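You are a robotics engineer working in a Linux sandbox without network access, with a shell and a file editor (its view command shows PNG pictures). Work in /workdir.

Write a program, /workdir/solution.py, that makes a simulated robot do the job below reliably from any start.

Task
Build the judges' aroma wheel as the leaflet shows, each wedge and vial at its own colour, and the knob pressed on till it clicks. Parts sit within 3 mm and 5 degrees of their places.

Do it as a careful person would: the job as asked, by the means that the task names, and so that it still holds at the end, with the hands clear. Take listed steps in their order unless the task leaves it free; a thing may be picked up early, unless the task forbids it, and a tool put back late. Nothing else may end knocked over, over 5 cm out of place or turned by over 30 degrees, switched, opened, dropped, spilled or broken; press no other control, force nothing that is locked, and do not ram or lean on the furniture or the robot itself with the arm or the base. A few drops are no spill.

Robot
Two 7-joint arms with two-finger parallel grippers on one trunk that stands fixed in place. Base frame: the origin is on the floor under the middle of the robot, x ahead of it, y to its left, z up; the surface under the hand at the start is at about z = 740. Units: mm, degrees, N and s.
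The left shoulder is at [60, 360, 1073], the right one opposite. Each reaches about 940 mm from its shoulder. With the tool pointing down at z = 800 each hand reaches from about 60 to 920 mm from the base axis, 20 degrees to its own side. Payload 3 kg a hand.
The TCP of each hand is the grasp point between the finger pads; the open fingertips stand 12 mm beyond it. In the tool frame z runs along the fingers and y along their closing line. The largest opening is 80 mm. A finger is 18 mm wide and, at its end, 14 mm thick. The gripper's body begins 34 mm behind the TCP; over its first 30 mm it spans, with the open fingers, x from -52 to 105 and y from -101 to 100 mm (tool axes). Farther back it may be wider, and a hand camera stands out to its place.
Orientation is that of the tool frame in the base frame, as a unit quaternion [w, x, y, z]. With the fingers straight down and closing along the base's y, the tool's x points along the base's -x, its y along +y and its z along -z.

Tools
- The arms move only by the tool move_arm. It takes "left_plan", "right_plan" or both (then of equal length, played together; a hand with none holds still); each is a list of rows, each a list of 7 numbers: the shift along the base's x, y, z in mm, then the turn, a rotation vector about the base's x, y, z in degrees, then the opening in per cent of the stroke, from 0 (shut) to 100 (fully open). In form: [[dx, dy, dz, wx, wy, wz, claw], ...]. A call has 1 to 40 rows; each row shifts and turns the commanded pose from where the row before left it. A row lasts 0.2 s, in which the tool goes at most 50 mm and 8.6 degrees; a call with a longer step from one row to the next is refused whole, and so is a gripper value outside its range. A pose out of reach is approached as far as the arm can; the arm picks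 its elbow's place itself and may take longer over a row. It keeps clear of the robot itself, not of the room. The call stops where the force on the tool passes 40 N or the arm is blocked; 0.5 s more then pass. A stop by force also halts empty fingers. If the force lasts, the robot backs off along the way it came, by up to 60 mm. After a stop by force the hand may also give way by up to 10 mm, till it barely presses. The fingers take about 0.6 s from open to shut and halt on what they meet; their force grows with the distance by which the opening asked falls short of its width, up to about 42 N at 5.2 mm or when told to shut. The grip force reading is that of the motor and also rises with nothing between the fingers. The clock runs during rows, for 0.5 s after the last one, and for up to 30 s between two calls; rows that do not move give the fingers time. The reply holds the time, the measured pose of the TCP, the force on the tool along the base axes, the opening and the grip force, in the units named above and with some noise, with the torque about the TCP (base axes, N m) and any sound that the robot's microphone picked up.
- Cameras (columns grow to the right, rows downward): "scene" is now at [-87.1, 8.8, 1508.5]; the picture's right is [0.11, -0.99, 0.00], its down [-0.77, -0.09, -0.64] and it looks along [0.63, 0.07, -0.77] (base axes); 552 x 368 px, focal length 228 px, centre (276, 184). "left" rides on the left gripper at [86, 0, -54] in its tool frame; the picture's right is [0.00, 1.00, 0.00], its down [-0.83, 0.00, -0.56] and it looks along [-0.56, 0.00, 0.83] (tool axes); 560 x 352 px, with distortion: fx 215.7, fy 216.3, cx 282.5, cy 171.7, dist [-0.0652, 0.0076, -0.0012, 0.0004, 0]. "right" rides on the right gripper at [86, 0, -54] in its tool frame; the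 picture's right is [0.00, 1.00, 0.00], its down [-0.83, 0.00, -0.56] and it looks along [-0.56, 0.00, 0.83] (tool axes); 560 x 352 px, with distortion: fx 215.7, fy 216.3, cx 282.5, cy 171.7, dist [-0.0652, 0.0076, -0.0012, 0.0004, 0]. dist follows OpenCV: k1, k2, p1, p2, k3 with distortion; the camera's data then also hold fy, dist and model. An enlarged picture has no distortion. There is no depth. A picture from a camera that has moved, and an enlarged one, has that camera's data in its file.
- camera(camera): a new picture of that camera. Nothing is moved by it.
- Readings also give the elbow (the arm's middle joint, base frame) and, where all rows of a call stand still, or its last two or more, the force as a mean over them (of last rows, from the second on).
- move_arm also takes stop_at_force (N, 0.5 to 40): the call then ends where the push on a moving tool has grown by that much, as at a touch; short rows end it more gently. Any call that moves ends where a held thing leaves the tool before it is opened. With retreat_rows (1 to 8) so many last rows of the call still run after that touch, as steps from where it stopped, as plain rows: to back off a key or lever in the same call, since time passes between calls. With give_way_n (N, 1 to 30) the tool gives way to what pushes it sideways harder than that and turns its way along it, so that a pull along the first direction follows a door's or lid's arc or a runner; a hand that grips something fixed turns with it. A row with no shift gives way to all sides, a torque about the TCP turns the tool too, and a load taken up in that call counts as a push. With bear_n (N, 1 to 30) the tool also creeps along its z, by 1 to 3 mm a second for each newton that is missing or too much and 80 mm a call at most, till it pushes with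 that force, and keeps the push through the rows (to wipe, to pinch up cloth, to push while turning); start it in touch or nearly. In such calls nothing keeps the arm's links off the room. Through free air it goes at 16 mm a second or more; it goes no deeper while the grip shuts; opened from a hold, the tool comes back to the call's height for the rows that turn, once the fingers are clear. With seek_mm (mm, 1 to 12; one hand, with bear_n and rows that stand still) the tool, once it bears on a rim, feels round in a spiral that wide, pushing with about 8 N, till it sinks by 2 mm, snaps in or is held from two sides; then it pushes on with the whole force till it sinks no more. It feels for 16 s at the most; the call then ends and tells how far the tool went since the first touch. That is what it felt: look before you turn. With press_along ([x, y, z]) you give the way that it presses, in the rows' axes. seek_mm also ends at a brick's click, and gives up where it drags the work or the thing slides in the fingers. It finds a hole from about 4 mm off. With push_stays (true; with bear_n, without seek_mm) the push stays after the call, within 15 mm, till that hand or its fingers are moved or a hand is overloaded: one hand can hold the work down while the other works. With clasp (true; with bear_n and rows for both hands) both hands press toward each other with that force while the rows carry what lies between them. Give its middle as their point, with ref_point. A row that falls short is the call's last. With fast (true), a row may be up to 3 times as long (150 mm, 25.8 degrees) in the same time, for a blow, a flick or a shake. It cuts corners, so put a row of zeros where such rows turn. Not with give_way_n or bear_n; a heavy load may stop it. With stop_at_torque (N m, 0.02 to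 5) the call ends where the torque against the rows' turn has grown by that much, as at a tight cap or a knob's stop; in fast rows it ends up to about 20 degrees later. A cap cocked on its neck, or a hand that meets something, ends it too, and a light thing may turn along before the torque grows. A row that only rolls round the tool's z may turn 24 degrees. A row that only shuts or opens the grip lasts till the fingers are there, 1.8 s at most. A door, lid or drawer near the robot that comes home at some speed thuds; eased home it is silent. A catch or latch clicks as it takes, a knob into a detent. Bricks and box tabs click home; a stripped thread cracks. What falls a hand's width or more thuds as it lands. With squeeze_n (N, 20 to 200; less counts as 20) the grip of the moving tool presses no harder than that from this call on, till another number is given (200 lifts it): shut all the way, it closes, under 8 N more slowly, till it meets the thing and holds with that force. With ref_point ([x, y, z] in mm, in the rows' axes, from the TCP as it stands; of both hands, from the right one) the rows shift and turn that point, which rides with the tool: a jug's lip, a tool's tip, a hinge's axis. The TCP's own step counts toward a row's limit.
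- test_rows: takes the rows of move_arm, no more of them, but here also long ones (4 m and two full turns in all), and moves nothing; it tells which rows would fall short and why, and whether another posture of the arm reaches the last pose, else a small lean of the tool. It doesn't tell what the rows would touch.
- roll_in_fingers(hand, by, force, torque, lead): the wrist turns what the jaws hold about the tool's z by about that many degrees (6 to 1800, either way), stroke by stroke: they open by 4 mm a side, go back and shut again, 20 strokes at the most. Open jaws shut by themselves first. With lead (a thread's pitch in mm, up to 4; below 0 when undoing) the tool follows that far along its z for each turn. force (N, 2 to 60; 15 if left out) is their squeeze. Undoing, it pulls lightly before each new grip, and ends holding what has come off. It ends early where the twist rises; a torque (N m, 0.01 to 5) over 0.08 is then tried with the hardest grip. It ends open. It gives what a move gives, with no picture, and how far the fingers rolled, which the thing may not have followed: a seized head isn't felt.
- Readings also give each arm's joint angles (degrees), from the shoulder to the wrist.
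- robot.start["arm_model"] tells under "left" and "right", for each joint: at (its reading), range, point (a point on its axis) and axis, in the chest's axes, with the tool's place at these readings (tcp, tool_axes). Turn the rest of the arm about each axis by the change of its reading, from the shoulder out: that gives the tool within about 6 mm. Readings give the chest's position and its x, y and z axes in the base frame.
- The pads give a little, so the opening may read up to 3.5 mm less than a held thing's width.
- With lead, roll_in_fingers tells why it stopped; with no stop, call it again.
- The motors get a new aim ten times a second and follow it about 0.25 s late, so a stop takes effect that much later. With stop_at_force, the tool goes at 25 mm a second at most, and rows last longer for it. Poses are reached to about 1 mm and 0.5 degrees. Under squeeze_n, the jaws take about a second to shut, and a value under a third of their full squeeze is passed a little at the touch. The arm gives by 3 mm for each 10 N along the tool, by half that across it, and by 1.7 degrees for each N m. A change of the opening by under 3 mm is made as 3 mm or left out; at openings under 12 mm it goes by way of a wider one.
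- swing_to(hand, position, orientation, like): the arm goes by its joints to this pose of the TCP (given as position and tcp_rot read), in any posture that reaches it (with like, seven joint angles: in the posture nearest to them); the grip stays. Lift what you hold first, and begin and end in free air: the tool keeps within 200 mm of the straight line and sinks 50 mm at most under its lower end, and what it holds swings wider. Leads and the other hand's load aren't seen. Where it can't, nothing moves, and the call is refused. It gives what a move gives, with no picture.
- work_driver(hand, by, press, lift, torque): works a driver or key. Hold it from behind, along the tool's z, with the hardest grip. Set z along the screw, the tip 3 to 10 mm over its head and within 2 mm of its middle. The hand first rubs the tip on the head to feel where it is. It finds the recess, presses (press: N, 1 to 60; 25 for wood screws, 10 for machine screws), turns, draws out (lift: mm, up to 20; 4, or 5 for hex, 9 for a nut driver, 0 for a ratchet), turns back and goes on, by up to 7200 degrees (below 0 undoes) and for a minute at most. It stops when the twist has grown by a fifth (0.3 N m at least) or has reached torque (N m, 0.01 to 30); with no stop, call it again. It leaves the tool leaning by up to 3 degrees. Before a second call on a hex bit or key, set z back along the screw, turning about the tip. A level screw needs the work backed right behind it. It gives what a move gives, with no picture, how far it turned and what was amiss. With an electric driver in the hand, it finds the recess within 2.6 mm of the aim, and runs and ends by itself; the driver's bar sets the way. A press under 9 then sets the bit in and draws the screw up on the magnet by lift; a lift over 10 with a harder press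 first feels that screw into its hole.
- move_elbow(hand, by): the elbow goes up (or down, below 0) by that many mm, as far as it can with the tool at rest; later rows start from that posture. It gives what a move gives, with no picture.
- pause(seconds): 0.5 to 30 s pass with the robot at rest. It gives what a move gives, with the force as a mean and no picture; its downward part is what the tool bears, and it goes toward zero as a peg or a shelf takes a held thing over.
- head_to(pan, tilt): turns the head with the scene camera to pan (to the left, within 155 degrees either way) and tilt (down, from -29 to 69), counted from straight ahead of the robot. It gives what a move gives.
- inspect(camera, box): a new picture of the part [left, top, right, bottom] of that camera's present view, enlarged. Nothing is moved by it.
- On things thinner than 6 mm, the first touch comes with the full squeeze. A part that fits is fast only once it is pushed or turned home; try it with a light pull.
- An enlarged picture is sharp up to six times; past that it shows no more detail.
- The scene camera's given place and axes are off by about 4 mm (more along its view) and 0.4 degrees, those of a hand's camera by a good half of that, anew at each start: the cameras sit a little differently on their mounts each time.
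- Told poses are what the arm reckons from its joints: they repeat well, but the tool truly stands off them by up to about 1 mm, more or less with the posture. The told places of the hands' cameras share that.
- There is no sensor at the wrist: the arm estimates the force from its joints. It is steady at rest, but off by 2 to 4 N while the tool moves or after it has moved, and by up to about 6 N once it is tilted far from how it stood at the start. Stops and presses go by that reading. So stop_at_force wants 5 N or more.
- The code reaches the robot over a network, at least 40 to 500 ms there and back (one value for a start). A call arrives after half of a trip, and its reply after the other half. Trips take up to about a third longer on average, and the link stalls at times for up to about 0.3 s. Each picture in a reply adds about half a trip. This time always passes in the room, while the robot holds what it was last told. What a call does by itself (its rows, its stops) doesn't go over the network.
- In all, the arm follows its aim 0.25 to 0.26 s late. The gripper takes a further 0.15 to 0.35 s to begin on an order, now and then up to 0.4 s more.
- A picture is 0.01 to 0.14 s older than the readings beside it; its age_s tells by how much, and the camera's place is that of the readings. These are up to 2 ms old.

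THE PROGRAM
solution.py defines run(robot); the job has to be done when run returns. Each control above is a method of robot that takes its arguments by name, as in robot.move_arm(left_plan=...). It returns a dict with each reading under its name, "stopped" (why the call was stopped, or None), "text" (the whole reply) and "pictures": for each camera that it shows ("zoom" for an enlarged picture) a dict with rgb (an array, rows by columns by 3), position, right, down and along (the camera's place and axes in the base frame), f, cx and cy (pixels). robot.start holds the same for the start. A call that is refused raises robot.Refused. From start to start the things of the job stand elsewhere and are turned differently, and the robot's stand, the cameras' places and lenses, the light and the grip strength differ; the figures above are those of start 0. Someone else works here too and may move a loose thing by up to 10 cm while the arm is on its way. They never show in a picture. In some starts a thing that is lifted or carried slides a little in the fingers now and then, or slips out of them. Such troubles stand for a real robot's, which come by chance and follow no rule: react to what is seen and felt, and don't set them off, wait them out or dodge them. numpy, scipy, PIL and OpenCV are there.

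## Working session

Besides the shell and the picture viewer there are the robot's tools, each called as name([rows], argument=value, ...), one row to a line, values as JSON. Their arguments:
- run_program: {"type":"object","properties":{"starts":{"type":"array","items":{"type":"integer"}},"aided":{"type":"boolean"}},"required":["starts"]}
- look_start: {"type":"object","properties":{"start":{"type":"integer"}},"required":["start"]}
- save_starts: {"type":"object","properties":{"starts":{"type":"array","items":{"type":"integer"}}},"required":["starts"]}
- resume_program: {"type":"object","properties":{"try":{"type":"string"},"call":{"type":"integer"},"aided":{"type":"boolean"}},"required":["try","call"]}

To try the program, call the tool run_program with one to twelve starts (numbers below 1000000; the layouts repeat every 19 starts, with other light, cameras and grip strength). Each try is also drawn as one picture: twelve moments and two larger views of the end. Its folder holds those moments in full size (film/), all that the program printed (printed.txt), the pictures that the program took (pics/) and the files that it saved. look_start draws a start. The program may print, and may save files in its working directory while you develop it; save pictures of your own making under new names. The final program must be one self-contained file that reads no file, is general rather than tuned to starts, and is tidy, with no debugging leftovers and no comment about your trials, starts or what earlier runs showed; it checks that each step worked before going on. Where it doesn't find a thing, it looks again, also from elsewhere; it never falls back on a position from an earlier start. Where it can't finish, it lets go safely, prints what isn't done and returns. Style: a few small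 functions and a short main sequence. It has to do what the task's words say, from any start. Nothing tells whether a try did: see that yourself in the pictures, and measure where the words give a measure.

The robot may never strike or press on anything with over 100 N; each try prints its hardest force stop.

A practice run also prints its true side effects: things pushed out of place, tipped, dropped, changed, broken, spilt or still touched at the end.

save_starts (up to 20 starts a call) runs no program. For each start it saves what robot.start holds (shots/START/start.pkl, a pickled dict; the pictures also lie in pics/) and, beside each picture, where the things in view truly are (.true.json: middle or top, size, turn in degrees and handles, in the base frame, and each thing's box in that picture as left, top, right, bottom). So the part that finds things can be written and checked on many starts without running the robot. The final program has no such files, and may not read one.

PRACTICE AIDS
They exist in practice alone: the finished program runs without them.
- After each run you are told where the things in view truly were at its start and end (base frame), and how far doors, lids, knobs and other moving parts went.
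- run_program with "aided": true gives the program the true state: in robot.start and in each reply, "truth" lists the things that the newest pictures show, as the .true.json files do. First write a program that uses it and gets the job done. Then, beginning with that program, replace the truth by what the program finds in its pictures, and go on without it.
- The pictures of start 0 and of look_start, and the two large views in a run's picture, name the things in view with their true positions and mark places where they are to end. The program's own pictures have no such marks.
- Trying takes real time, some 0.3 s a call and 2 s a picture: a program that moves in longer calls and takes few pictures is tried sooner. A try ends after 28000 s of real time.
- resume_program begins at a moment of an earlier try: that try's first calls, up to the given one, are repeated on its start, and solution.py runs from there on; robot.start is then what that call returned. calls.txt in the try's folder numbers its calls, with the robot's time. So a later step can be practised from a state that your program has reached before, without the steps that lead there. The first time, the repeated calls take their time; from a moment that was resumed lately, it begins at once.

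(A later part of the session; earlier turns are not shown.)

run_program(starts=[305,306,307,308,309,310,311,312,313,314])

```text
start 305: the program ran to its end; ended at 413 s after 206 calls; force stops 0; side effects: none; picture: runs/032_start305/film.png
truly, at the start (base frame, mm): purple wedge middle [838.0, 326.0, 754.0], turned 124.0 degrees; purple aroma vial middle [570.0, -407.0, 771.0], turned 129.0 degrees; red wedge middle [795.0, -313.0, 754.0], turned 69.0 degrees; red aroma vial middle [458.0, -131.0, 771.0], turned -20.0 degrees; yellow wedge middle [512.0, 68.0, 754.0], turned 19.0 degrees; yellow aroma vial middle [723.0, -504.0, 771.0], turned 141.0 degrees; green wedge middle [518.0, 303.0, 754.0], turned 4.0 degrees; green aroma vial middle [611.0, -339.0, 771.0], turned 126.0 degrees; brown wedge middle [738.0, 174.0, 754.0], turned 178.0 degrees; brown aroma vial middle [572.0, -229.0, 771.0], turned -144.0 degrees; brass hub middle [438.0, -290.0, 750.0], turned -165.0 degrees; centre knob middle [812.0, -467.0, 754.0], turned -74.0 degrees; aroma wheel base middle [710.0, -50.0, 769.0], turned -90.0 degrees; vial rack middle [645.0, -340.0, 751.0], turned -90.0 degrees
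truly, at the end (base frame, mm): purple wedge middle [654.0, -51.0, 768.0], turned -90.0 degrees; purple aroma vial middle [647.0, -51.0, 794.0], turned -110.0 degrees; red wedge middle [692.0, -103.0, 768.0], turned -18.0 degrees; red aroma vial middle [690.0, -110.0, 794.0], turned 35.0 degrees; yellow wedge middle [756.0, -83.0, 768.0], turned 54.0 degrees; yellow aroma vial middle [763.0, -88.0, 794.0], turned 91.0 degrees; green wedge middle [756.0, -17.0, 768.0], turned 125.0 degrees; green aroma vial middle [762.0, -12.0, 794.0], turned 82.0 degrees; brown wedge middle [693.0, 4.0, 768.0], turned -162.0 degrees; brown aroma vial middle [692.0, 11.0, 794.0], turned -89.0 degrees; brass hub middle [711.0, -50.0, 773.0], turned -98.0 degrees; centre knob middle [710.0, -50.0, 813.0], turned -98.0 degrees
The aroma wheel is built.

start 306: the program ran to its end; ended at 448 s after 228 calls; force stops 0; side effects: none; picture: runs/032_start306/film.png
truly, at the start (base frame, mm): purple wedge middle [850.0, 288.0, 754.0], turned 179.0 degrees; purple aroma vial middle [702.0, -441.0, 771.0], turned -71.0 degrees; red wedge middle [747.0, -337.0, 754.0], turned 159.0 degrees; red aroma vial middle [458.0, -254.0, 771.0], turned -177.0 degrees; yellow wedge middle [583.0, 83.0, 754.0], turned 90.0 degrees; yellow aroma vial middle [524.0, -514.0, 771.0], turned 124.0 degrees; green wedge middle [538.0, 230.0, 754.0], turned 70.0 degrees; green aroma vial middle [496.0, -408.0, 771.0], turned 174.0 degrees; brown wedge middle [717.0, 99.0, 754.0], turned 114.0 degrees; brown aroma vial middle [522.0, -311.0, 771.0], turned 3.0 degrees; brass hub middle [722.0, -551.0, 750.0], turned 6.0 degrees; centre knob middle [875.0, -394.0, 754.0], turned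 -131.0 degrees; vial rack middle [595.0, -390.0, 751.0], turned -90.0 degrees; aroma wheel base middle [660.0, -100.0, 769.0], turned -90.0 degrees
truly, at the end (base frame, mm): purple wedge middle [604.0, -100.0, 768.0], turned -90.0 degrees; purple aroma vial middle [596.0, -101.0, 794.0], turned 58.0 degrees; red wedge middle [643.0, -153.0, 768.0], turned -18.0 degrees; red aroma vial middle [641.0, -159.0, 794.0], turned -159.0 degrees; yellow wedge middle [706.0, -133.0, 768.0], turned 53.0 degrees; yellow aroma vial middle [711.0, -137.0, 794.0], turned 70.0 degrees; green wedge middle [706.0, -67.0, 768.0], turned 127.0 degrees; green aroma vial middle [712.0, -62.0, 794.0], turned 159.0 degrees; brown wedge middle [643.0, -47.0, 768.0], turned -162.0 degrees; brown aroma vial middle [641.0, -39.0, 794.0], turned 41.0 degrees; brass hub middle [660.0, -99.0, 773.0], turned 106.0 degrees; centre knob middle [660.0, -100.0, 813.0], turned -131.0 degrees; vial rack middle [595.0, -390.0, 751.0], turned -90.0 degrees
The aroma wheel is built.

start 307: the program ran to its end; ended at 586 s after 268 calls; force stops 0; side effects: none; picture: runs/032_start307/film.png
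truly, at the start (base frame, mm): purple wedge middle [686.0, 362.0, 754.0], turned -74.0 degrees; purple aroma vial middle [587.0, -357.0, 771.0], turned -88.0 degrees; red wedge middle [751.0, -247.0, 754.0], turned -106.0 degrees; red aroma vial middle [516.0, -231.0, 771.0], turned -118.0 degrees; yellow wedge middle [556.0, 161.0, 754.0], turned -157.0 degrees; yellow aroma vial middle [502.0, -386.0, 771.0], turned 78.0 degrees; green wedge middle [469.0, 333.0, 754.0], turned -141.0 degrees; green aroma vial middle [463.0, -247.0, 771.0], turned 55.0 degrees; brown wedge middle [741.0, 189.0, 754.0], turned 2.0 degrees; brown aroma vial middle [620.0, -254.0, 771.0], turned -19.0 degrees; brass hub middle [790.0, -431.0, 750.0], turned 50.0 degrees; centre knob middle [700.0, -386.0, 754.0], turned -117.0 degrees; vial rack middle [429.0, -224.0, 751.0], turned -104.0 degrees; aroma wheel base middle [610.0, -50.0, 769.0], turned -90.0 degrees; leaflet middle [965.0, -80.0, 873.0], turned -84.0 degrees
truly, at the end (base frame, mm): purple wedge middle [554.0, -50.0, 768.0], turned -90.0 degrees; purple aroma vial middle [547.0, -49.0, 794.0], turned 63.0 degrees; red wedge middle [593.0, -103.0, 768.0], turned -18.0 degrees; red aroma vial middle [590.0, -111.0, 794.0], turned -156.0 degrees; yellow wedge middle [656.0, -83.0, 768.0], turned 54.0 degrees; yellow aroma vial middle [662.0, -87.0, 794.0], turned 5.0 degrees; green wedge middle [656.0, -17.0, 768.0], turned 126.0 degrees; green aroma vial middle [662.0, -13.0, 794.0], turned -43.0 degrees; brown wedge middle [592.0, 4.0, 768.0], turned -163.0 degrees; brown aroma vial middle [591.0, 11.0, 794.0], turned -29.0 degrees; brass hub middle [610.0, -50.0, 773.0], turned 141.0 degrees; centre knob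 middle [610.0, -50.0, 813.0], turned -84.0 degrees
The green vial slipped out of the fingers; looking for it.
The aroma wheel is built.

start 308: the program ran to its end; ended at 501 s after 258 calls; force stops 0; side effects: none; picture: runs/032_start308/film.png
truly, at the start (base frame, mm): purple wedge middle [843.0, 217.0, 754.0], turned -74.0 degrees; purple aroma vial middle [481.0, -509.0, 771.0], turned 155.0 degrees; red wedge middle [698.0, -428.0, 754.0], turned 124.0 degrees; red aroma vial middle [387.0, -322.0, 771.0], turned -176.0 degrees; yellow wedge middle [542.0, 71.0, 754.0], turned -172.0 degrees; yellow aroma vial middle [555.0, -657.0, 771.0], turned 131.0 degrees; green wedge middle [678.0, 220.0, 754.0], turned 153.0 degrees; green aroma vial middle [478.0, -423.0, 771.0], turned -149.0 degrees; brown wedge middle [708.0, 66.0, 754.0], turned 21.0 degrees; brown aroma vial middle [471.0, -320.0, 771.0], turned 156.0 degrees; brass hub middle [368.0, -184.0, 750.0], turned -118.0 degrees; centre knob middle [698.0, -637.0, 754.0], turned -146.0 degrees; vial rack middle [545.0, -440.0, 751.0], turned -90.0 degrees; aroma wheel base middle [610.0, -150.0, 769.0], turned -90.0 degrees; leaflet middle [892.0, -230.0, 873.0], turned -91.0 degrees
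truly, at the end (base frame, mm): purple wedge middle [554.0, -150.0, 768.0], turned -90.0 degrees; purple aroma vial middle [546.0, -150.0, 794.0], turned -55.0 degrees; red wedge middle [593.0, -205.0, 768.0], turned -18.0 degrees; red aroma vial middle [592.0, -211.0, 794.0], turned -154.0 degrees; yellow wedge middle [656.0, -184.0, 768.0], turned 54.0 degrees; yellow aroma vial middle [662.0, -188.0, 794.0], turned 58.0 degrees; green wedge middle [657.0, -117.0, 768.0], turned 126.0 degrees; green aroma vial middle [662.0, -114.0, 794.0], turned -133.0 degrees; brown wedge middle [593.0, -97.0, 768.0], turned -162.0 degrees; brown aroma vial middle [591.0, -91.0, 794.0], turned -156.0 degrees; brass hub middle [610.0, -150.0, 773.0], turned -54.0 degrees; centre knob middle [610.0, -150.0, 813.0], turned -93.0 degrees; vial rack middle [545.0, -440.0, 751.0], turned -90.0 degrees
The brown wedge slipped out of the fingers; looking for it.
The knob slipped out of the fingers; looking for it.
The aroma wheel is built.

start 309: the program ran to its end; ended at 480 s after 255 calls; force stops 0; side effects: none; picture: runs/032_start309/film.png
truly, at the start (base frame, mm): purple wedge middle [682.0, 301.0, 754.0], turned -110.0 degrees; purple aroma vial middle [545.0, -492.0, 776.0], turned -90.0 degrees; red wedge middle [675.0, -378.0, 754.0], turned -105.0 degrees; red aroma vial middle [418.0, -186.0, 771.0], turned -118.0 degrees; yellow wedge middle [450.0, 35.0, 754.0], turned -179.0 degrees; yellow aroma vial middle [629.0, -518.0, 771.0], turned 131.0 degrees; green wedge middle [396.0, 185.0, 754.0], turned -17.0 degrees; green aroma vial middle [413.0, -339.0, 771.0], turned 116.0 degrees; brown wedge middle [612.0, 134.0, 754.0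], turned 157.0 degrees; brown aroma vial middle [467.0, -413.0, 771.0], turned 140.0 degrees; brass hub middle [392.0, -561.0, 750.0], turned 19.0 degrees; centre knob middle [705.0, -606.0, 754.0], turned 143.0 degrees; aroma wheel base middle [610.0, -150.0, 769.0], turned -90.0 degrees; vial rack middle [545.0, -440.0, 751.0], turned -90.0 degrees; leaflet middle [861.0, -256.0, 873.0], turned -88.0 degrees
truly, at the end (base frame, mm): purple wedge middle [554.0, -150.0, 768.0], turned -90.0 degrees; purple aroma vial middle [547.0, -150.0, 794.0], turned 20.0 degrees; red wedge middle [593.0, -204.0, 768.0], turned -18.0 degrees; red aroma vial middle [590.0, -211.0, 794.0], turned -75.0 degrees; yellow wedge middle [655.0, -183.0, 768.0], turned 54.0 degrees; yellow aroma vial middle [661.0, -186.0, 794.0], turned 54.0 degrees; green wedge middle [656.0, -117.0, 768.0], turned 126.0 degrees; green aroma vial middle [662.0, -112.0, 794.0], turned 97.0 degrees; brown wedge middle [593.0, -97.0, 768.0], turned -162.0 degrees; brown aroma vial middle [590.0, -90.0, 794.0], turned 148.0 degrees; brass hub middle [610.0, -151.0, 773.0], turned 96.0 degrees; centre knob middle [610.0, -150.0, 813.0], turned -115.0 degrees; vial rack middle [545.0, -440.0, 751.0], turned -90.0 degrees
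The green wedge slipped out of the fingers; looking for it.
The fingers missed the brown wedge; looking again.
The aroma wheel is built.

start 310: the program ran to its end; ended at 688 s after 316 calls; force stops 0; side effects: none; picture: runs/032_start310/film.png
truly, at the start (base frame, mm): purple wedge middle [840.0, 359.0, 754.0], turned 163.0 degrees; purple aroma vial middle [780.0, -480.0, 771.0], turned -8.0 degrees; red wedge middle [852.0, -343.0, 754.0], turned 83.0 degrees; red aroma vial middle [750.0, -317.0, 771.0], turned -57.0 degrees; yellow wedge middle [672.0, 171.0, 754.0], turned -179.0 degrees; yellow aroma vial middle [769.0, -436.0, 771.0], turned 167.0 degrees; green wedge middle [647.0, 306.0, 754.0], turned -64.0 degrees; green aroma vial middle [744.0, -366.0, 771.0], turned 46.0 degrees; brown wedge middle [858.0, 138.0, 754.0], turned -33.0 degrees; brown aroma vial middle [583.0, -355.0, 771.0], turned -155.0 degrees; brass hub middle [865.0, -468.0, 750.0], turned 54.0 degrees; centre knob middle [794.0, -569.0, 754.0], turned -128.0 degrees; vial rack middle [695.0, -390.0, 751.0], turned -90.0 degrees; aroma wheel base middle [760.0, -100.0, 769.0], turned -90.0 degrees
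truly, at the end (base frame, mm): purple wedge middle [704.0, -100.0, 768.0], turned -90.0 degrees; purple aroma vial middle [697.0, -99.0, 794.0], turned 122.0 degrees; red wedge middle [743.0, -153.0, 768.0], turned -18.0 degrees; red aroma vial middle [741.0, -160.0, 794.0], turned -16.0 degrees; yellow wedge middle [805.0, -133.0, 768.0], turned 54.0 degrees; yellow aroma vial middle [812.0, -137.0, 794.0], turned 110.0 degrees; green wedge middle [806.0, -66.0, 768.0], turned 126.0 degrees; green aroma vial middle [812.0, -63.0, 794.0], turned 5.0 degrees; brown wedge middle [743.0, -46.0, 768.0], turned -162.0 degrees; brown aroma vial middle [741.0, -39.0, 794.0], turned -146.0 degrees; brass hub middle [761.0, -100.0, 773.0], turned 18.0 degrees; centre knob middle [760.0, -100.0, 813.0], turned -113.0 degrees
The purple wedge slipped out of the fingers; looking for it.
The fingers missed the purple wedge; looking again.
The brown wedge slipped out of the fingers; looking for it.
The aroma wheel is built.

start 311: the program ran to its end; ended at 392 s after 209 calls; force stops 0; side effects: none; picture: runs/032_start311/film.png
truly, at the start (base frame, mm): purple wedge middle [784.0, 394.0, 754.0], turned 79.0 degrees; purple aroma vial middle [537.0, -230.0, 771.0], turned -35.0 degrees; red wedge middle [863.0, -289.0, 754.0], turned -175.0 degrees; red aroma vial middle [673.0, -196.0, 776.0], turned -69.0 degrees; yellow wedge middle [504.0, 166.0, 754.0], turned -148.0 degrees; yellow aroma vial middle [554.0, -329.0, 771.0], turned 84.0 degrees; green wedge middle [423.0, 332.0, 754.0], turned 39.0 degrees; green aroma vial middle [710.0, -293.0, 776.0], turned -69.0 degrees; brown wedge middle [700.0, 243.0, 754.0], turned 27.0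 degrees; brown aroma vial middle [691.0, -244.0, 776.0], turned -69.0 degrees; brass hub middle [600.0, -230.0, 750.0], turned 89.0 degrees; centre knob middle [556.0, -505.0, 754.0], turned -102.0 degrees; vial rack middle [710.0, -293.0, 751.0], turned -69.0 degrees; aroma wheel base middle [710.0, 0.0, 769.0], turned -90.0 degrees
truly, at the end (base frame, mm): purple wedge middle [654.0, 0.0, 768.0], turned -90.0 degrees; purple aroma vial middle [647.0, 0.0, 794.0], turned 84.0 degrees; red wedge middle [693.0, -54.0, 768.0], turned -18.0 degrees; red aroma vial middle [691.0, -60.0, 794.0], turned -48.0 degrees; yellow wedge middle [756.0, -33.0, 768.0], turned 54.0 degrees; yellow aroma vial middle [761.0, -37.0, 794.0], turned 50.0 degrees; green wedge middle [756.0, 33.0, 768.0], turned 126.0 degrees; green aroma vial middle [762.0, 37.0, 794.0], turned -101.0 degrees; brown wedge middle [693.0, 53.0, 768.0], turned -162.0 degrees; brown aroma vial middle [691.0, 60.0, 794.0], turned -61.0 degrees; brass hub middle [710.0, -1.0, 773.0], turned 156.0 degrees; centre knob middle [710.0, 0.0, 813.0], turned -76.0 degrees
The aroma wheel is built.

start 312: the program ran to its end; ended at 428 s after 215 calls; force stops 0; side effects: none; picture: runs/032_start312/film.png
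truly, at the start (base frame, mm): purple wedge middle [752.0, 251.0, 754.0], turned -93.0 degrees; purple aroma vial middle [437.0, -414.0, 771.0], turned -107.0 degrees; red wedge middle [696.0, -371.0, 754.0], turned -5.0 degrees; red aroma vial middle [466.0, -126.0, 771.0], turned -63.0 degrees; yellow wedge middle [593.0, 130.0, 754.0], turned -16.0 degrees; yellow aroma vial middle [597.0, -439.0, 771.0], turned 131.0 degrees; green wedge middle [578.0, 297.0, 754.0], turned 90.0 degrees; green aroma vial middle [385.0, -377.0, 771.0], turned 117.0 degrees; brown wedge middle [728.0, 102.0, 754.0], turned 89.0 degrees; brown aroma vial middle [361.0, -231.0, 771.0], turned 2.0 degrees; brass hub middle [754.0, -508.0, 750.0], turned 21.0 degrees; centre knob middle [594.0, -585.0, 754.0], turned 160.0 degrees; aroma wheel base middle [610.0, -100.0, 769.0], turned -90.0 degrees; vial rack middle [561.0, -376.0, 751.0], turned -90.0 degrees; leaflet middle [939.0, -106.0, 873.0], turned -97.0 degrees
truly, at the end (base frame, mm): purple wedge middle [554.0, -100.0, 768.0], turned -90.0 degrees; purple aroma vial middle [546.0, -100.0, 794.0], turned 53.0 degrees; red wedge middle [593.0, -154.0, 768.0], turned -18.0 degrees; red aroma vial middle [592.0, -161.0, 794.0], turned -120.0 degrees; yellow wedge middle [657.0, -133.0, 768.0], turned 55.0 degrees; yellow aroma vial middle [663.0, -137.0, 794.0], turned 37.0 degrees; green wedge middle [657.0, -67.0, 768.0], turned 126.0 degrees; green aroma vial middle [662.0, -63.0, 794.0], turned -146.0 degrees; brown wedge middle [593.0, -47.0, 768.0], turned -162.0 degrees; brown aroma vial middle [591.0, -40.0, 794.0], turned -12.0 degrees; brass hub middle [610.0, -99.0, 773.0], turned 101.0 degrees; centre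 knob middle [610.0, -100.0, 813.0], turned -97.0 degrees; vial rack middle [561.0, -376.0, 751.0], turned -90.0 degrees
The aroma wheel is built.

start 313: the program ran to its end; ended at 441 s after 234 calls; force stops 0; side effects: none; picture: runs/032_start313/film.png
truly, at the start (base frame, mm): purple wedge middle [647.0, 470.0, 754.0], turned 33.0 degrees; purple aroma vial middle [639.0, -309.0, 771.0], turned 21.0 degrees; red wedge middle [714.0, -199.0, 754.0], turned -92.0 degrees; red aroma vial middle [507.0, -112.0, 771.0], turned -152.0 degrees; yellow wedge middle [428.0, 231.0, 754.0], turned 9.0 degrees; yellow aroma vial middle [585.0, -276.0, 771.0], turned 52.0 degrees; green wedge middle [416.0, 417.0, 754.0], turned -8.0 degrees; green aroma vial middle [590.0, -172.0, 771.0], turned 153.0 degrees; brown wedge middle [668.0, 297.0, 754.0], turned -120.0 degrees; brown aroma vial middle [379.0, -96.0, 771.0], turned -49.0 degrees; brass hub middle [446.0, -319.0, 750.0], turned 175.0 degrees; centre knob middle [810.0, -310.0, 754.0], turned 151.0 degrees; aroma wheel base middle [610.0, 50.0, 769.0], turned -90.0 degrees; vial rack middle [545.0, -240.0, 751.0], turned -90.0 degrees; leaflet middle [936.0, 18.0, 873.0], turned -81.0 degrees
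truly, at the end (base frame, mm): purple wedge middle [554.0, 49.0, 768.0], turned -90.0 degrees; purple aroma vial middle [546.0, 50.0, 794.0], turned -176.0 degrees; red wedge middle [593.0, -3.0, 768.0], turned -18.0 degrees; red aroma vial middle [592.0, -11.0, 794.0], turned 160.0 degrees; yellow wedge middle [656.0, 16.0, 768.0], turned 54.0 degrees; yellow aroma vial middle [662.0, 13.0, 794.0], turned -33.0 degrees; green wedge middle [656.0, 83.0, 768.0], turned 126.0 degrees; green aroma vial middle [662.0, 88.0, 794.0], turned 113.0 degrees; brown wedge middle [593.0, 103.0, 768.0], turned -162.0 degrees; brown aroma vial middle [591.0, 110.0, 794.0], turned 10.0 degrees; brass hub middle [610.0, 49.0, 773.0], turned -105.0 degrees; centre knob middle [610.0, 50.0, 813.0], turned 164.0 degrees
The aroma wheel is built.

start 314: the program ran to its end; ended at 516 s after 229 calls; force stops 0; side effects: none; picture: runs/032_start314/film.png
truly, at the start (base frame, mm): purple wedge middle [768.0, 296.0, 754.0], turned 78.0 degrees; purple aroma vial middle [491.0, -466.0, 771.0], turned 152.0 degrees; red wedge middle [742.0, -327.0, 754.0], turned -126.0 degrees; red aroma vial middle [426.0, -273.0, 771.0], turned -57.0 degrees; yellow wedge middle [581.0, 133.0, 754.0], turned -134.0 degrees; yellow aroma vial middle [463.0, -545.0, 771.0], turned 148.0 degrees; green wedge middle [619.0, 353.0, 754.0], turned 162.0 degrees; green aroma vial middle [400.0, -350.0, 771.0], turned 138.0 degrees; brown wedge middle [780.0, 100.0, 754.0], turned 178.0 degrees; brown aroma vial middle [641.0, -322.0, 771.0], turned 53.0 degrees; brass hub middle [723.0, -474.0, 750.0], turned -56.0 degrees; centre knob middle [735.0, -568.0, 754.0],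 turned -167.0 degrees; aroma wheel base middle [660.0, -100.0, 769.0], turned -90.0 degrees; vial rack middle [595.0, -390.0, 751.0], turned -90.0 degrees; leaflet middle [986.0, -154.0, 873.0], turned -86.0 degrees
truly, at the end (base frame, mm): purple wedge middle [604.0, -100.0, 768.0], turned -90.0 degrees; purple aroma vial middle [597.0, -100.0, 794.0], turned -99.0 degrees; red wedge middle [643.0, -154.0, 768.0], turned -18.0 degrees; red aroma vial middle [641.0, -161.0, 794.0], turned 5.0 degrees; yellow wedge middle [706.0, -133.0, 768.0], turned 54.0 degrees; yellow aroma vial middle [712.0, -138.0, 794.0], turned 69.0 degrees; green wedge middle [706.0, -67.0, 768.0], turned 126.0 degrees; green aroma vial middle [712.0, -62.0, 794.0], turned 175.0 degrees; brown wedge middle [643.0, -47.0, 768.0], turned -162.0 degrees; brown aroma vial middle [641.0, -39.0, 794.0], turned 51.0 degrees; brass hub middle [660.0, -101.0, 773.0], turned 15.0 degrees; centre knob middle [660.0, -100.0, 813.0], turned -76.0 degrees; vial rack middle [595.0, -390.0, 751.0], turned -90.0 degrees
The aroma wheel is built.
```

run_program(starts=[315,316,317,318,319,320,321,322,323])

```text
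start 315: the program ran to its end; ended at 530 s after 251 calls; force stops 0; side effects: none; picture: runs/033_start315/film.png
truly, at the start (base frame, mm): purple wedge middle [818.0, 388.0, 754.0], turned -10.0 degrees; purple aroma vial middle [774.0, -349.0, 771.0], turned 36.0 degrees; red wedge middle [776.0, -249.0, 754.0], turned -92.0 degrees; red aroma vial middle [479.0, -215.0, 771.0], turned -116.0 degrees; yellow wedge middle [582.0, 193.0, 754.0], turned 1.0 degrees; yellow aroma vial middle [675.0, -543.0, 771.0], turned -44.0 degrees; green wedge middle [545.0, 350.0, 754.0], turned 32.0 degrees; green aroma vial middle [426.0, -241.0, 771.0], turned 135.0 degrees; brown wedge middle [727.0, 251.0, 754.0], turned -86.0 degrees; brown aroma vial middle [527.0, -218.0, 771.0], turned 41.0 degrees; brass hub middle [806.0, -518.0, 750.0], turned 70.0 degrees; centre knob middle [800.0, -438.0, 754.0], turned -161.0 degrees; aroma wheel base middle [660.0, -50.0, 769.0], turned -90.0 degrees; vial rack middle [595.0, -340.0, 751.0], turned -90.0 degrees
truly, at the end (base frame, mm): purple wedge middle [604.0, -50.0, 768.0], turned -90.0 degrees; purple aroma vial middle [597.0, -50.0, 794.0], turned -175.0 degrees; red wedge middle [643.0, -103.0, 768.0], turned -18.0 degrees; red aroma vial middle [641.0, -111.0, 794.0], turned -134.0 degrees; yellow wedge middle [705.0, -83.0, 768.0], turned 54.0 degrees; yellow aroma vial middle [712.0, -87.0, 794.0], turned -109.0 degrees; green wedge middle [706.0, -17.0, 768.0], turned 126.0 degrees; green aroma vial middle [712.0, -13.0, 794.0], turned 109.0 degrees; brown wedge middle [643.0, 3.0, 768.0], turned -162.0 degrees; brown aroma vial middle [641.0, 11.0, 794.0], turned 128.0 degrees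; brass hub middle [660.0, -51.0, 773.0], turned 116.0 degrees; centre knob middle [660.0, -50.0, 813.0], turned 92.0 degrees
The aroma wheel is built.

start 316: the program ran to its end; ended at 474 s after 255 calls; force stops 0; side effects: none; picture: runs/033_start316/film.png
truly, at the start (base frame, mm): purple wedge middle [725.0, 311.0, 754.0], turned 85.0 degrees; purple aroma vial middle [595.0, -392.0, 776.0], turned -90.0 degrees; red wedge middle [727.0, -264.0, 754.0], turned 39.0 degrees; red aroma vial middle [454.0, -145.0, 771.0], turned -84.0 degrees; yellow wedge middle [596.0, 194.0, 754.0], turned -116.0 degrees; yellow aroma vial middle [663.0, -560.0, 771.0], turned 64.0 degrees; green wedge middle [579.0, 387.0, 754.0], turned -6.0 degrees; green aroma vial middle [595.0, -340.0, 776.0], turned -90.0 degrees; brown wedge middle [766.0, 160.0, 754.0], turned -65.0 degrees; brown aroma vial middle [517.0, -298.0, 771.0], turned 88.0 degrees; brass hub middle [406.0, -339.0, 750.0], turned 112.0 degrees; centre knob middle [687.0, -418.0, 754.0], turned -13.0 degrees; vial rack middle [595.0, -340.0, 751.0], turned -90.0 degrees; aroma wheel base middle [660.0, -50.0, 769.0], turned -90.0 degrees
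truly, at the end (base frame, mm): purple wedge middle [604.0, -51.0, 768.0], turned -90.0 degrees; purple aroma vial middle [597.0, -50.0, 794.0], turned 71.0 degrees; red wedge middle [643.0, -105.0, 768.0], turned -18.0 degrees; red aroma vial middle [641.0, -111.0, 794.0], turned -122.0 degrees; yellow wedge middle [705.0, -83.0, 768.0], turned 54.0 degrees; yellow aroma vial middle [712.0, -87.0, 794.0], turned -3.0 degrees; green wedge middle [706.0, -17.0, 768.0], turned 126.0 degrees; green aroma vial middle [712.0, -13.0, 794.0], turned -114.0 degrees; brown wedge middle [643.0, 3.0, 768.0], turned -162.0 degrees; brown aroma vial middle [641.0, 11.0, 794.0], turned 156.0 degrees; brass hub middle [660.0, -50.0, 773.0], turned -172.0 degrees; centre knob middle [660.0, -50.0, 813.0], turned 73.0 degrees
The green wedge slipped out of the fingers; looking for it.
The aroma wheel is built.

start 317: the program ran to its end; ended at 440 s after 222 calls; force stops 0; side effects: none; picture: runs/033_start317/film.png
truly, at the start (base frame, mm): purple wedge middle [788.0, 430.0, 754.0], turned -51.0 degrees; purple aroma vial middle [467.0, -298.0, 771.0], turned -96.0 degrees; red wedge middle [808.0, -178.0, 754.0], turned 178.0 degrees; red aroma vial middle [656.0, -110.0, 771.0], turned -82.0 degrees; yellow wedge middle [605.0, 285.0, 754.0], turned -115.0 degrees; yellow aroma vial middle [736.0, -280.0, 771.0], turned 17.0 degrees; green wedge middle [507.0, 495.0, 754.0], turned 56.0 degrees; green aroma vial middle [661.0, -246.0, 771.0], turned -135.0 degrees; brown wedge middle [790.0, 283.0, 754.0], turned 172.0 degrees; brown aroma vial middle [656.0, -189.0, 771.0], turned 33.0 degrees; brass hub middle [789.0, -400.0, 750.0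], turned 147.0 degrees; centre knob middle [617.0, -430.0, 754.0], turned 84.0 degrees; vial rack middle [595.0, -240.0, 751.0], turned -90.0 degrees; aroma wheel base middle [660.0, 50.0, 769.0], turned -90.0 degrees
truly, at the end (base frame, mm): purple wedge middle [604.0, 50.0, 768.0], turned -90.0 degrees; purple aroma vial middle [597.0, 51.0, 794.0], turned 23.0 degrees; red wedge middle [642.0, -4.0, 768.0], turned -18.0 degrees; red aroma vial middle [641.0, -11.0, 794.0], turned -41.0 degrees; yellow wedge middle [706.0, 16.0, 768.0], turned 54.0 degrees; yellow aroma vial middle [712.0, 12.0, 794.0], turned -43.0 degrees; green wedge middle [707.0, 83.0, 768.0], turned 125.0 degrees; green aroma vial middle [712.0, 88.0, 794.0], turned -119.0 degrees; brown wedge middle [643.0, 104.0, 768.0], turned -162.0 degrees; brown aroma vial middle [640.0, 110.0, 794.0], turned 20.0 degrees; brass hub middle [661.0, 50.0, 773.0], turned -25.0 degrees; centre knob middle [660.0, 50.0, 813.0], turned -92.0 degrees
The fingers missed the hub; looking again.
The aroma wheel is built.

start 318: the program ran to its end; ended at 445 s after 219 calls; force stops 0; side effects: none; picture: runs/033_start318/film.png
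truly, at the start (base frame, mm): purple wedge middle [651.0, 344.0, 754.0], turned 120.0 degrees; purple aroma vial middle [396.0, -377.0, 771.0], turned 30.0 degrees; red wedge middle [726.0, -368.0, 754.0], turned -7.0 degrees; red aroma vial middle [503.0, -314.0, 771.0], turned -150.0 degrees; yellow wedge middle [506.0, 126.0, 754.0], turned 79.0 degrees; yellow aroma vial middle [679.0, -482.0, 771.0], turned -130.0 degrees; green wedge middle [494.0, 346.0, 754.0], turned 56.0 degrees; green aroma vial middle [635.0, -451.0, 771.0], turned 91.0 degrees; brown wedge middle [666.0, 126.0, 754.0], turned -171.0 degrees; brown aroma vial middle [618.0, -355.0, 771.0], turned -134.0 degrees; brass hub middle [396.0, -289.0, 750.0], turned -10.0 degrees; centre knob middle [674.0, -561.0, 754.0], turned 141.0 degrees; vial rack middle [545.0, -390.0, 751.0], turned -90.0 degrees; aroma wheel base middle [610.0, -100.0, 769.0], turned -90.0 degrees; leaflet middle [926.0, -222.0, 873.0], turned -85.0 degrees
truly, at the end (base frame, mm): purple wedge middle [553.0, -101.0, 768.0], turned -91.0 degrees; purple aroma vial middle [546.0, -100.0, 794.0], turned 42.0 degrees; red wedge middle [593.0, -154.0, 768.0], turned -18.0 degrees; red aroma vial middle [591.0, -161.0, 794.0], turned -78.0 degrees; yellow wedge middle [657.0, -133.0, 768.0], turned 54.0 degrees; yellow aroma vial middle [662.0, -136.0, 794.0], turned 159.0 degrees; green wedge middle [657.0, -67.0, 768.0], turned 126.0 degrees; green aroma vial middle [662.0, -63.0, 794.0], turned 26.0 degrees; brown wedge middle [592.0, -46.0, 768.0], turned -162.0 degrees; brown aroma vial middle [590.0, -40.0, 794.0], turned -77.0 degrees; brass hub middle [611.0, -100.0, 773.0], turned -11.0 degrees; centre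 knob middle [610.0, -100.0, 813.0], turned -72.0 degrees; vial rack middle [545.0, -390.0, 751.0], turned -90.0 degrees
The aroma wheel is built.

start 319: the program ran to its end; ended at 436 s after 228 calls; force stops 0; side effects: none; picture: runs/033_start319/film.png
truly, at the start (base frame, mm): purple wedge middle [806.0, 363.0, 754.0], turned -103.0 degrees; purple aroma vial middle [345.0, -317.0, 771.0], turned 127.0 degrees; red wedge middle [702.0, -277.0, 754.0], turned 142.0 degrees; red aroma vial middle [461.0, -126.0, 771.0], turned -2.0 degrees; yellow wedge middle [549.0, 163.0, 754.0], turned -86.0 degrees; yellow aroma vial middle [458.0, -462.0, 771.0], turned -156.0 degrees; green wedge middle [586.0, 365.0, 754.0], turned 21.0 degrees; green aroma vial middle [467.0, -205.0, 771.0], turned -172.0 degrees; brown wedge middle [682.0, 148.0, 754.0], turned 111.0 degrees; brown aroma vial middle [569.0, -282.0, 776.0], turned -91.0 degrees; brass hub middle [792.0, -403.0, 750.0], turned -164.0 degrees; centre knob middle [595.0, -552.0, 754.0], turned 74.0 degrees; aroma wheel base middle [610.0, -50.0, 769.0], turned -90.0 degrees; vial rack middle [568.0, -334.0, 751.0], turned -91.0 degrees; leaflet middle [921.0, -29.0, 873.0], turned -92.0 degrees
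truly, at the end (base frame, mm): purple wedge middle [554.0, -50.0, 768.0], turned -90.0 degrees; purple aroma vial middle [547.0, -51.0, 794.0], turned 56.0 degrees; red wedge middle [593.0, -104.0, 768.0], turned -18.0 degrees; red aroma vial middle [591.0, -111.0, 794.0], turned -49.0 degrees; yellow wedge middle [656.0, -84.0, 768.0], turned 55.0 degrees; yellow aroma vial middle [663.0, -88.0, 794.0], turned 158.0 degrees; green wedge middle [656.0, -17.0, 768.0], turned 126.0 degrees; green aroma vial middle [662.0, -13.0, 794.0], turned 142.0 degrees; brown wedge middle [593.0, 3.0, 768.0], turned -162.0 degrees; brown aroma vial middle [591.0, 10.0, 794.0], turned -72.0 degrees; brass hub middle [610.0, -50.0, 773.0], turned -85.0 degrees; centre knob middle [610.0, -50.0, 813.0], turned -87.0 degrees
The brown wedge slipped out of the fingers; looking for it.
The aroma wheel is built.

start 320: the program ran to its end; ended at 499 s after 260 calls; force stops 0; side effects: none; picture: runs/033_start320/film.png
truly, at the start (base frame, mm): purple wedge middle [667.0, 343.0, 754.0], turned -84.0 degrees; purple aroma vial middle [639.0, -339.0, 771.0], turned -4.0 degrees; red wedge middle [752.0, -367.0, 754.0], turned -31.0 degrees; red aroma vial middle [453.0, -216.0, 771.0], turned 57.0 degrees; yellow wedge middle [573.0, 80.0, 754.0], turned -4.0 degrees; yellow aroma vial middle [666.0, -507.0, 771.0], turned 86.0 degrees; green wedge middle [456.0, 223.0, 754.0], turned -171.0 degrees; green aroma vial middle [608.0, -429.0, 771.0], turned -105.0 degrees; brown wedge middle [744.0, 126.0, 754.0], turned -114.0 degrees; brown aroma vial middle [541.0, -337.0, 771.0], turned 47.0 degrees; brass hub middle [522.0, -608.0, 750.0], turned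 53.0 degrees; centre knob middle [820.0, -519.0, 754.0], turned -175.0 degrees; vial rack middle [459.0, -364.0, 751.0], turned -90.0 degrees; aroma wheel base middle [660.0, -100.0, 769.0], turned -90.0 degrees
truly, at the end (base frame, mm): purple wedge middle [604.0, -100.0, 768.0], turned -90.0 degrees; purple aroma vial middle [597.0, -100.0, 794.0], turned 106.0 degrees; red wedge middle [642.0, -154.0, 768.0], turned -18.0 degrees; red aroma vial middle [640.0, -160.0, 794.0], turned 99.0 degrees; yellow wedge middle [705.0, -133.0, 768.0], turned 54.0 degrees; yellow aroma vial middle [712.0, -138.0, 794.0], turned -3.0 degrees; green wedge middle [706.0, -67.0, 768.0], turned 126.0 degrees; green aroma vial middle [712.0, -63.0, 794.0], turned -109.0 degrees; brown wedge middle [643.0, -46.0, 768.0], turned -162.0 degrees; brown aroma vial middle [640.0, -40.0, 794.0], turned 65.0 degrees; brass hub middle [660.0, -100.0, 773.0], turned 104.0 degrees; centre knob middle [660.0, -100.0, 813.0], turned -75.0 degrees; vial rack middle [459.0, -364.0, 751.0], turned -90.0 degrees
The green wedge slipped out of the fingers; looking for it.
The green wedge slipped out of the fingers; looking for it.
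The aroma wheel is built.

start 321: the program ran to its end; ended at 424 s after 227 calls; force stops 0; side effects: none; picture: runs/033_start321/film.png
truly, at the start (base frame, mm): purple wedge middle [799.0, 243.0, 754.0], turned 143.0 degrees; purple aroma vial middle [441.0, -488.0, 771.0], turned 158.0 degrees; red wedge middle [743.0, -342.0, 754.0], turned -81.0 degrees; red aroma vial middle [535.0, -365.0, 771.0], turned -89.0 degrees; yellow wedge middle [593.0, 125.0, 754.0], turned -38.0 degrees; yellow aroma vial middle [720.0, -556.0, 771.0], turned 18.0 degrees; green wedge middle [646.0, 316.0, 754.0], turned 73.0 degrees; green aroma vial middle [514.0, -507.0, 771.0], turned -65.0 degrees; brown wedge middle [727.0, 81.0, 754.0], turned 86.0 degrees; brown aroma vial middle [640.0, -355.0, 771.0], turned 76.0 degrees; brass hub middle [725.0, -459.0, 750.0], turned 94.0 degrees; centre knob middle [782.0, -600.0, 754.0], turned 57.0 degrees; aroma wheel base middle [660.0, -150.0, 769.0], turned -90.0 degrees; vial rack middle [595.0, -440.0, 751.0], turned -90.0 degrees; leaflet middle [952.0, -246.0, 873.0], turned -93.0 degrees
truly, at the end (base frame, mm): purple wedge middle [604.0, -150.0, 768.0], turned -90.0 degrees; purple aroma vial middle [596.0, -149.0, 794.0], turned -89.0 degrees; red wedge middle [643.0, -203.0, 768.0], turned -18.0 degrees; red aroma vial middle [640.0, -210.0, 794.0], turned -39.0 degrees; yellow wedge middle [706.0, -183.0, 768.0], turned 53.0 degrees; yellow aroma vial middle [711.0, -188.0, 794.0], turned -54.0 degrees; green wedge middle [706.0, -117.0, 768.0], turned 126.0 degrees; green aroma vial middle [713.0, -112.0, 794.0], turned -70.0 degrees; brown wedge middle [643.0, -97.0,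 768.0], turned -162.0 degrees; brown aroma vial middle [641.0, -90.0, 794.0], turned 84.0 degrees; brass hub middle [661.0, -150.0, 773.0], turned 130.0 degrees; centre knob middle [660.0, -150.0, 813.0], turned -92.0 degrees; vial rack middle [595.0, -440.0, 751.0], turned -90.0 degrees
The fingers missed the green wedge; looking again.
The aroma wheel is built.

start 322: the program ran to its end; ended at 375 s after 211 calls; force stops 0; side effects: none; picture: runs/033_start322/film.png
truly, at the start (base frame, mm): purple wedge middle [751.0, 391.0, 754.0], turned -85.0 degrees; purple aroma vial middle [510.0, -334.0, 771.0], turned -42.0 degrees; red wedge middle [763.0, -273.0, 754.0], turned 173.0 degrees; red aroma vial middle [503.0, -77.0, 771.0], turned -165.0 degrees; yellow wedge middle [510.0, 123.0, 754.0], turned 132.0 degrees; yellow aroma vial middle [483.0, -401.0, 771.0], turned 60.0 degrees; green wedge middle [550.0, 300.0, 754.0], turned -85.0 degrees; green aroma vial middle [645.0, -340.0, 776.0], turned -90.0 degrees; brown wedge middle [744.0, 169.0, 754.0], turned -106.0 degrees; brown aroma vial middle [536.0, -168.0, 771.0], turned 76.0 degrees; brass hub middle [829.0, -400.0, 750.0], turned 136.0 degrees; centre knob middle [766.0, -474.0, 770.0], turned -75.0 degrees; vial rack middle [645.0, -340.0, 751.0], turned -90.0 degrees; aroma wheel base middle [710.0, -50.0, 769.0], turned -90.0 degrees
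truly, at the end (base frame, mm): purple wedge middle [653.0, -49.0, 768.0], turned -90.0 degrees; purple aroma vial middle [646.0, -49.0, 794.0], turned -42.0 degrees; red wedge middle [692.0, -104.0, 768.0], turned -18.0 degrees; red aroma vial middle [690.0, -111.0, 794.0], turned -143.0 degrees; yellow wedge middle [756.0, -83.0, 768.0], turned 55.0 degrees; yellow aroma vial middle [762.0, -88.0, 794.0], turned 6.0 degrees; green wedge middle [756.0, -17.0, 768.0], turned 126.0 degrees; green aroma vial middle [761.0, -12.0, 794.0], turned -131.0 degrees; brown wedge middle [692.0, 4.0, 768.0], turned -162.0 degrees; brown aroma vial middle [691.0, 10.0, 794.0], turned 104.0 degrees; brass hub middle [710.0, -51.0, 773.0], turned -155.0 degrees; centre knob middle [710.0, -50.0, 813.0], turned -92.0 degrees
The fingers missed the red wedge; looking again.
The aroma wheel is built.

start 323: the program ran to its end; ended at 552 s after 273 calls; force stops 0; side effects: none; picture: runs/033_start323/film.png
truly, at the start (base frame, mm): purple wedge middle [698.0, 350.0, 754.0], turned 172.0 degrees; purple aroma vial middle [447.0, -266.0, 771.0], turned 141.0 degrees; red wedge middle [711.0, -215.0, 754.0], turned 169.0 degrees; red aroma vial middle [594.0, -168.0, 771.0], turned -119.0 degrees; yellow wedge middle [487.0, 197.0, 754.0], turned -73.0 degrees; yellow aroma vial middle [369.0, -379.0, 771.0], turned 128.0 degrees; green wedge middle [368.0, 404.0, 754.0], turned 27.0 degrees; green aroma vial middle [613.0, -317.0, 771.0], turned -135.0 degrees; brown wedge middle [647.0, 207.0, 754.0], turned -119.0 degrees; brown aroma vial middle [607.0, -248.0, 771.0], turned -43.0 degrees; brass hub middle [695.0, -340.0, 750.0], turned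 -102.0 degrees; centre knob middle [716.0, -548.0, 754.0], turned 95.0 degrees; aroma wheel base middle [610.0, 0.0, 769.0], turned -90.0 degrees; vial rack middle [545.0, -290.0, 751.0], turned -90.0 degrees; leaflet middle [905.0, -75.0, 873.0], turned -94.0 degrees
truly, at the end (base frame, mm): purple wedge middle [554.0, 0.0, 768.0], turned -90.0 degrees; purple aroma vial middle [547.0, 0.0, 794.0], turned -87.0 degrees; red wedge middle [592.0, -54.0, 768.0], turned -18.0 degrees; red aroma vial middle [591.0, -60.0, 794.0], turned -91.0 degrees; yellow wedge middle [656.0, -33.0, 768.0], turned 54.0 degrees; yellow aroma vial middle [663.0, -37.0, 794.0], turned 94.0 degrees; green wedge middle [656.0, 33.0, 768.0], turned 126.0 degrees; green aroma vial middle [662.0, 38.0, 794.0], turned -119.0 degrees; brown wedge middle [593.0, 53.0, 768.0], turned -162.0 degrees; brown aroma vial middle [591.0, 61.0, 794.0], turned -23.0 degrees; brass hub middle [610.0, 1.0, 773.0], turned -28.0 degrees; centre knob middle [610.0, 0.0, 813.0], turned -58.0 degrees
The fingers missed the red wedge; looking again.
The knob slipped out of the fingers; looking for it.
The aroma wheel is built.
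```

```bash
cd /workdir && cat > last2.py <<'E'
import sys,glob,cv2,numpy as np,json
# for each try: the last picture that shows the yellow/green side, and the last picture of all
ims=[]
for d in sorted(glob.glob(f'runs/{sys.argv[1]}_*')):
    fs=sorted(glob.glob(d+'/pics/*_zoom.png'))
    for f in (fs[-7],fs[-1]):
        im=cv2.resize(cv2.imread(f),(476,299),interpolation=cv2.INTER_AREA); cv2.putText(im,f'{d[-3:]} #{f[-12:-9]}',(4,290),0,.55,(0,0,255),2); ims.append(im)
while len(ims)%4: ims.append(ims[0]*0)
cv2.imwrite(sys.argv[2],np.vstack([np.hstack(ims[i:i+4]) for i in range(0,len(ims),4)]))
E
python last2.py 032 /tmp/m.png
```

```text
(no output)
```

View /tmp/m.png

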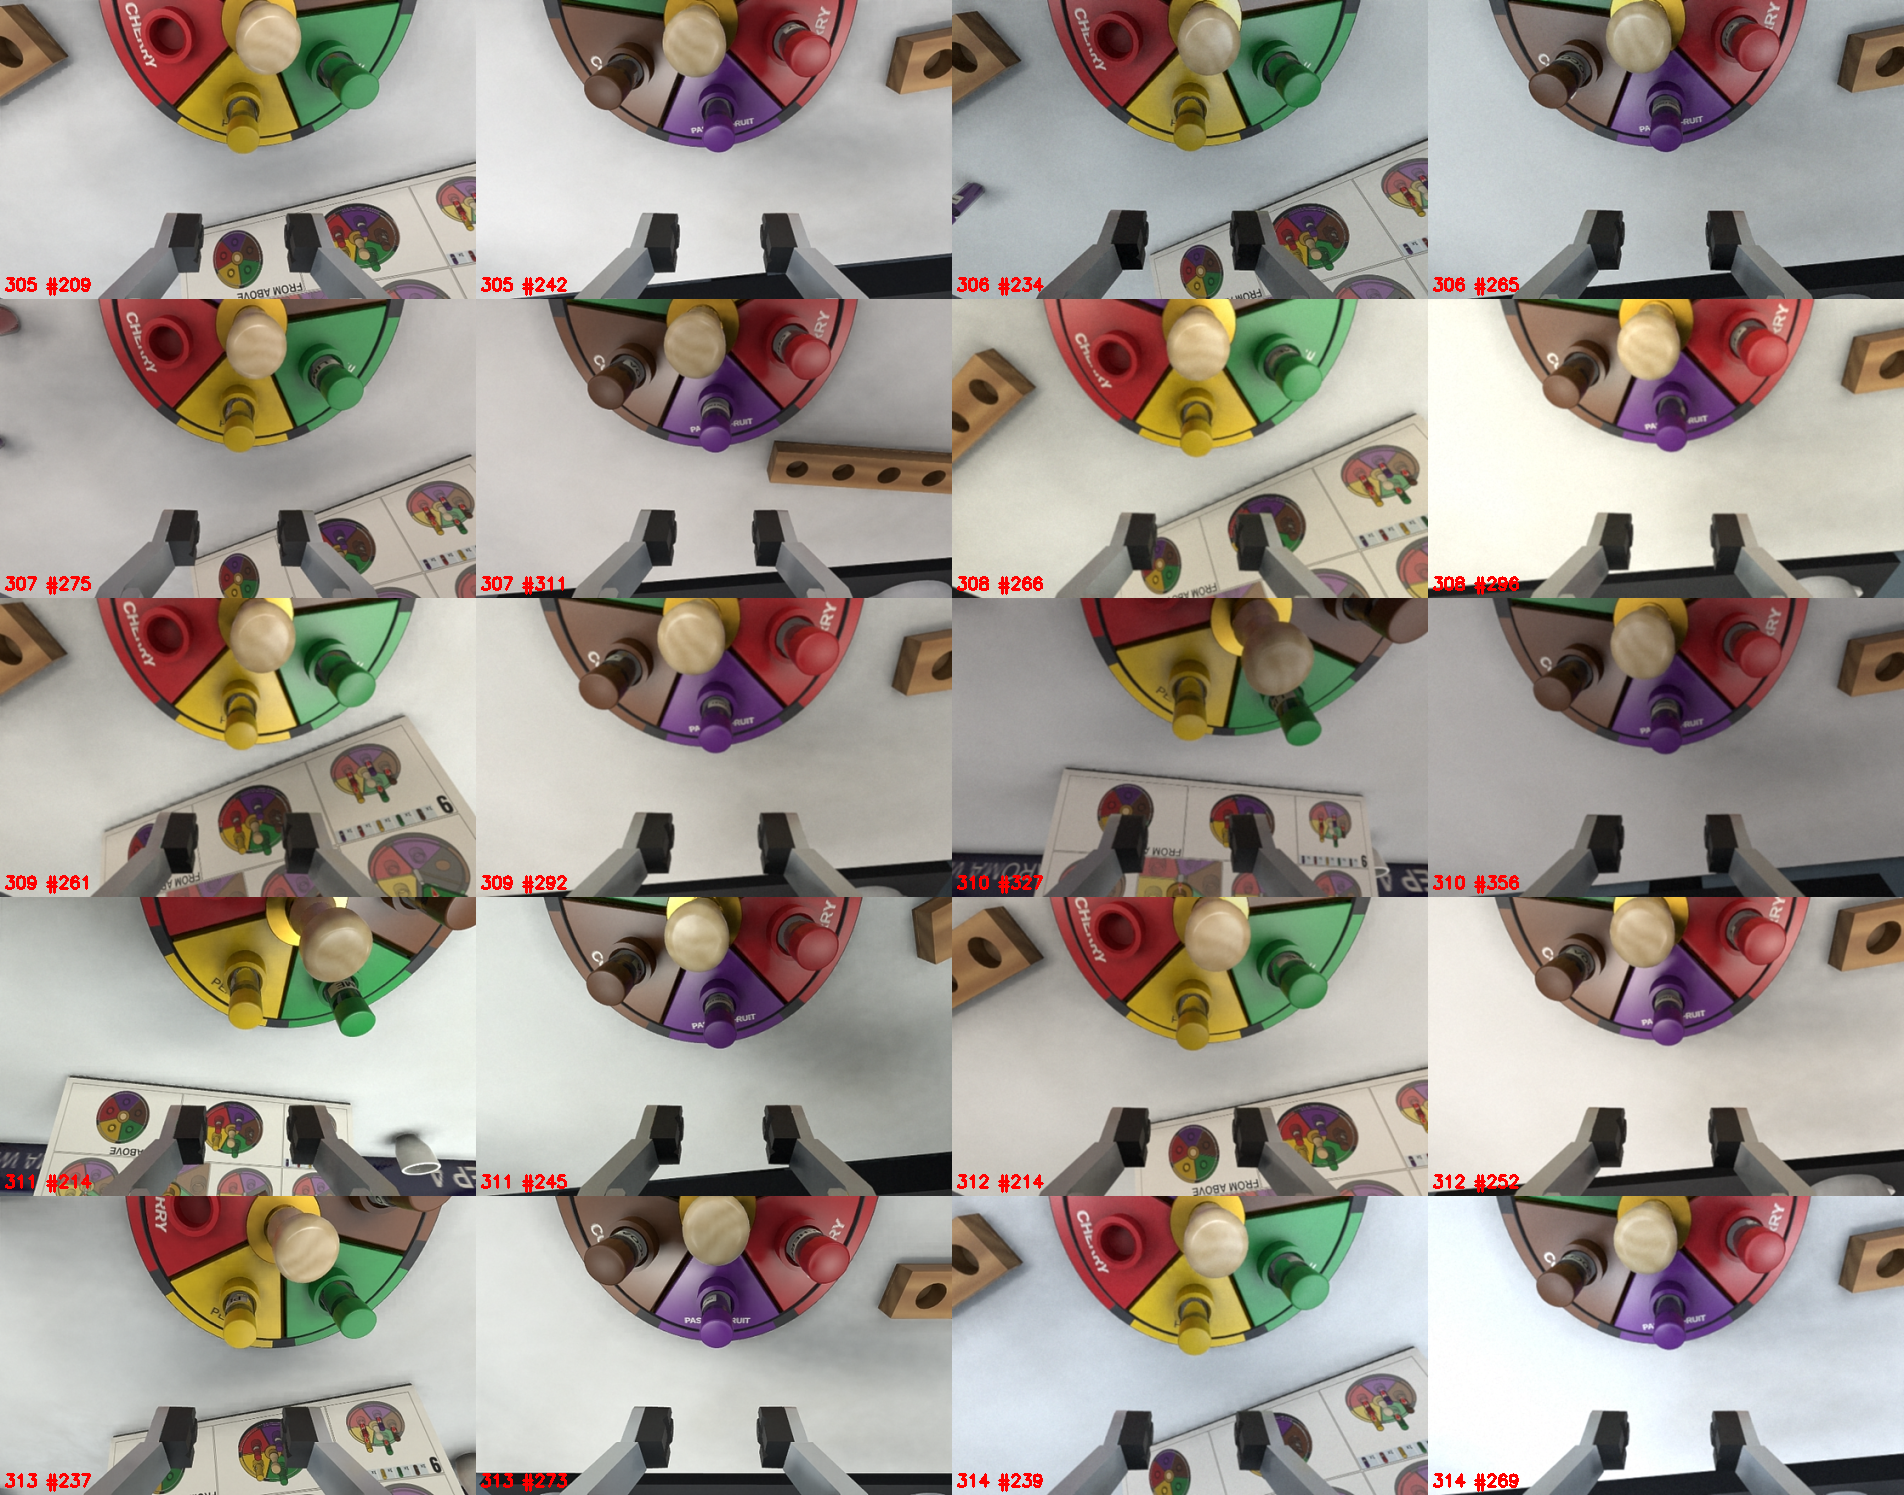

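```bash
cd /workdir && python last2.py 033 /tmp/m.png; cmp solution.py runs/033_start323/solution.py && cmp solution.py runs/032_start305/solution.py && echo same; echo slips $(cat runs/03[23]_*/printed.txt | grep -c slipped) in $(grep -l slipped runs/03[23]_*/printed.txt | wc -l); echo missed $(cat runs/03[23]_*/printed.txt | grep -c missed) in $(grep -l missed runs/03[23]_*/printed.txt | wc -l); grep -l "is built" runs/03[23]_*/printed.txt | wc -l
```

```text
same
slips 11 in 8
missed 6 in 6
19
```

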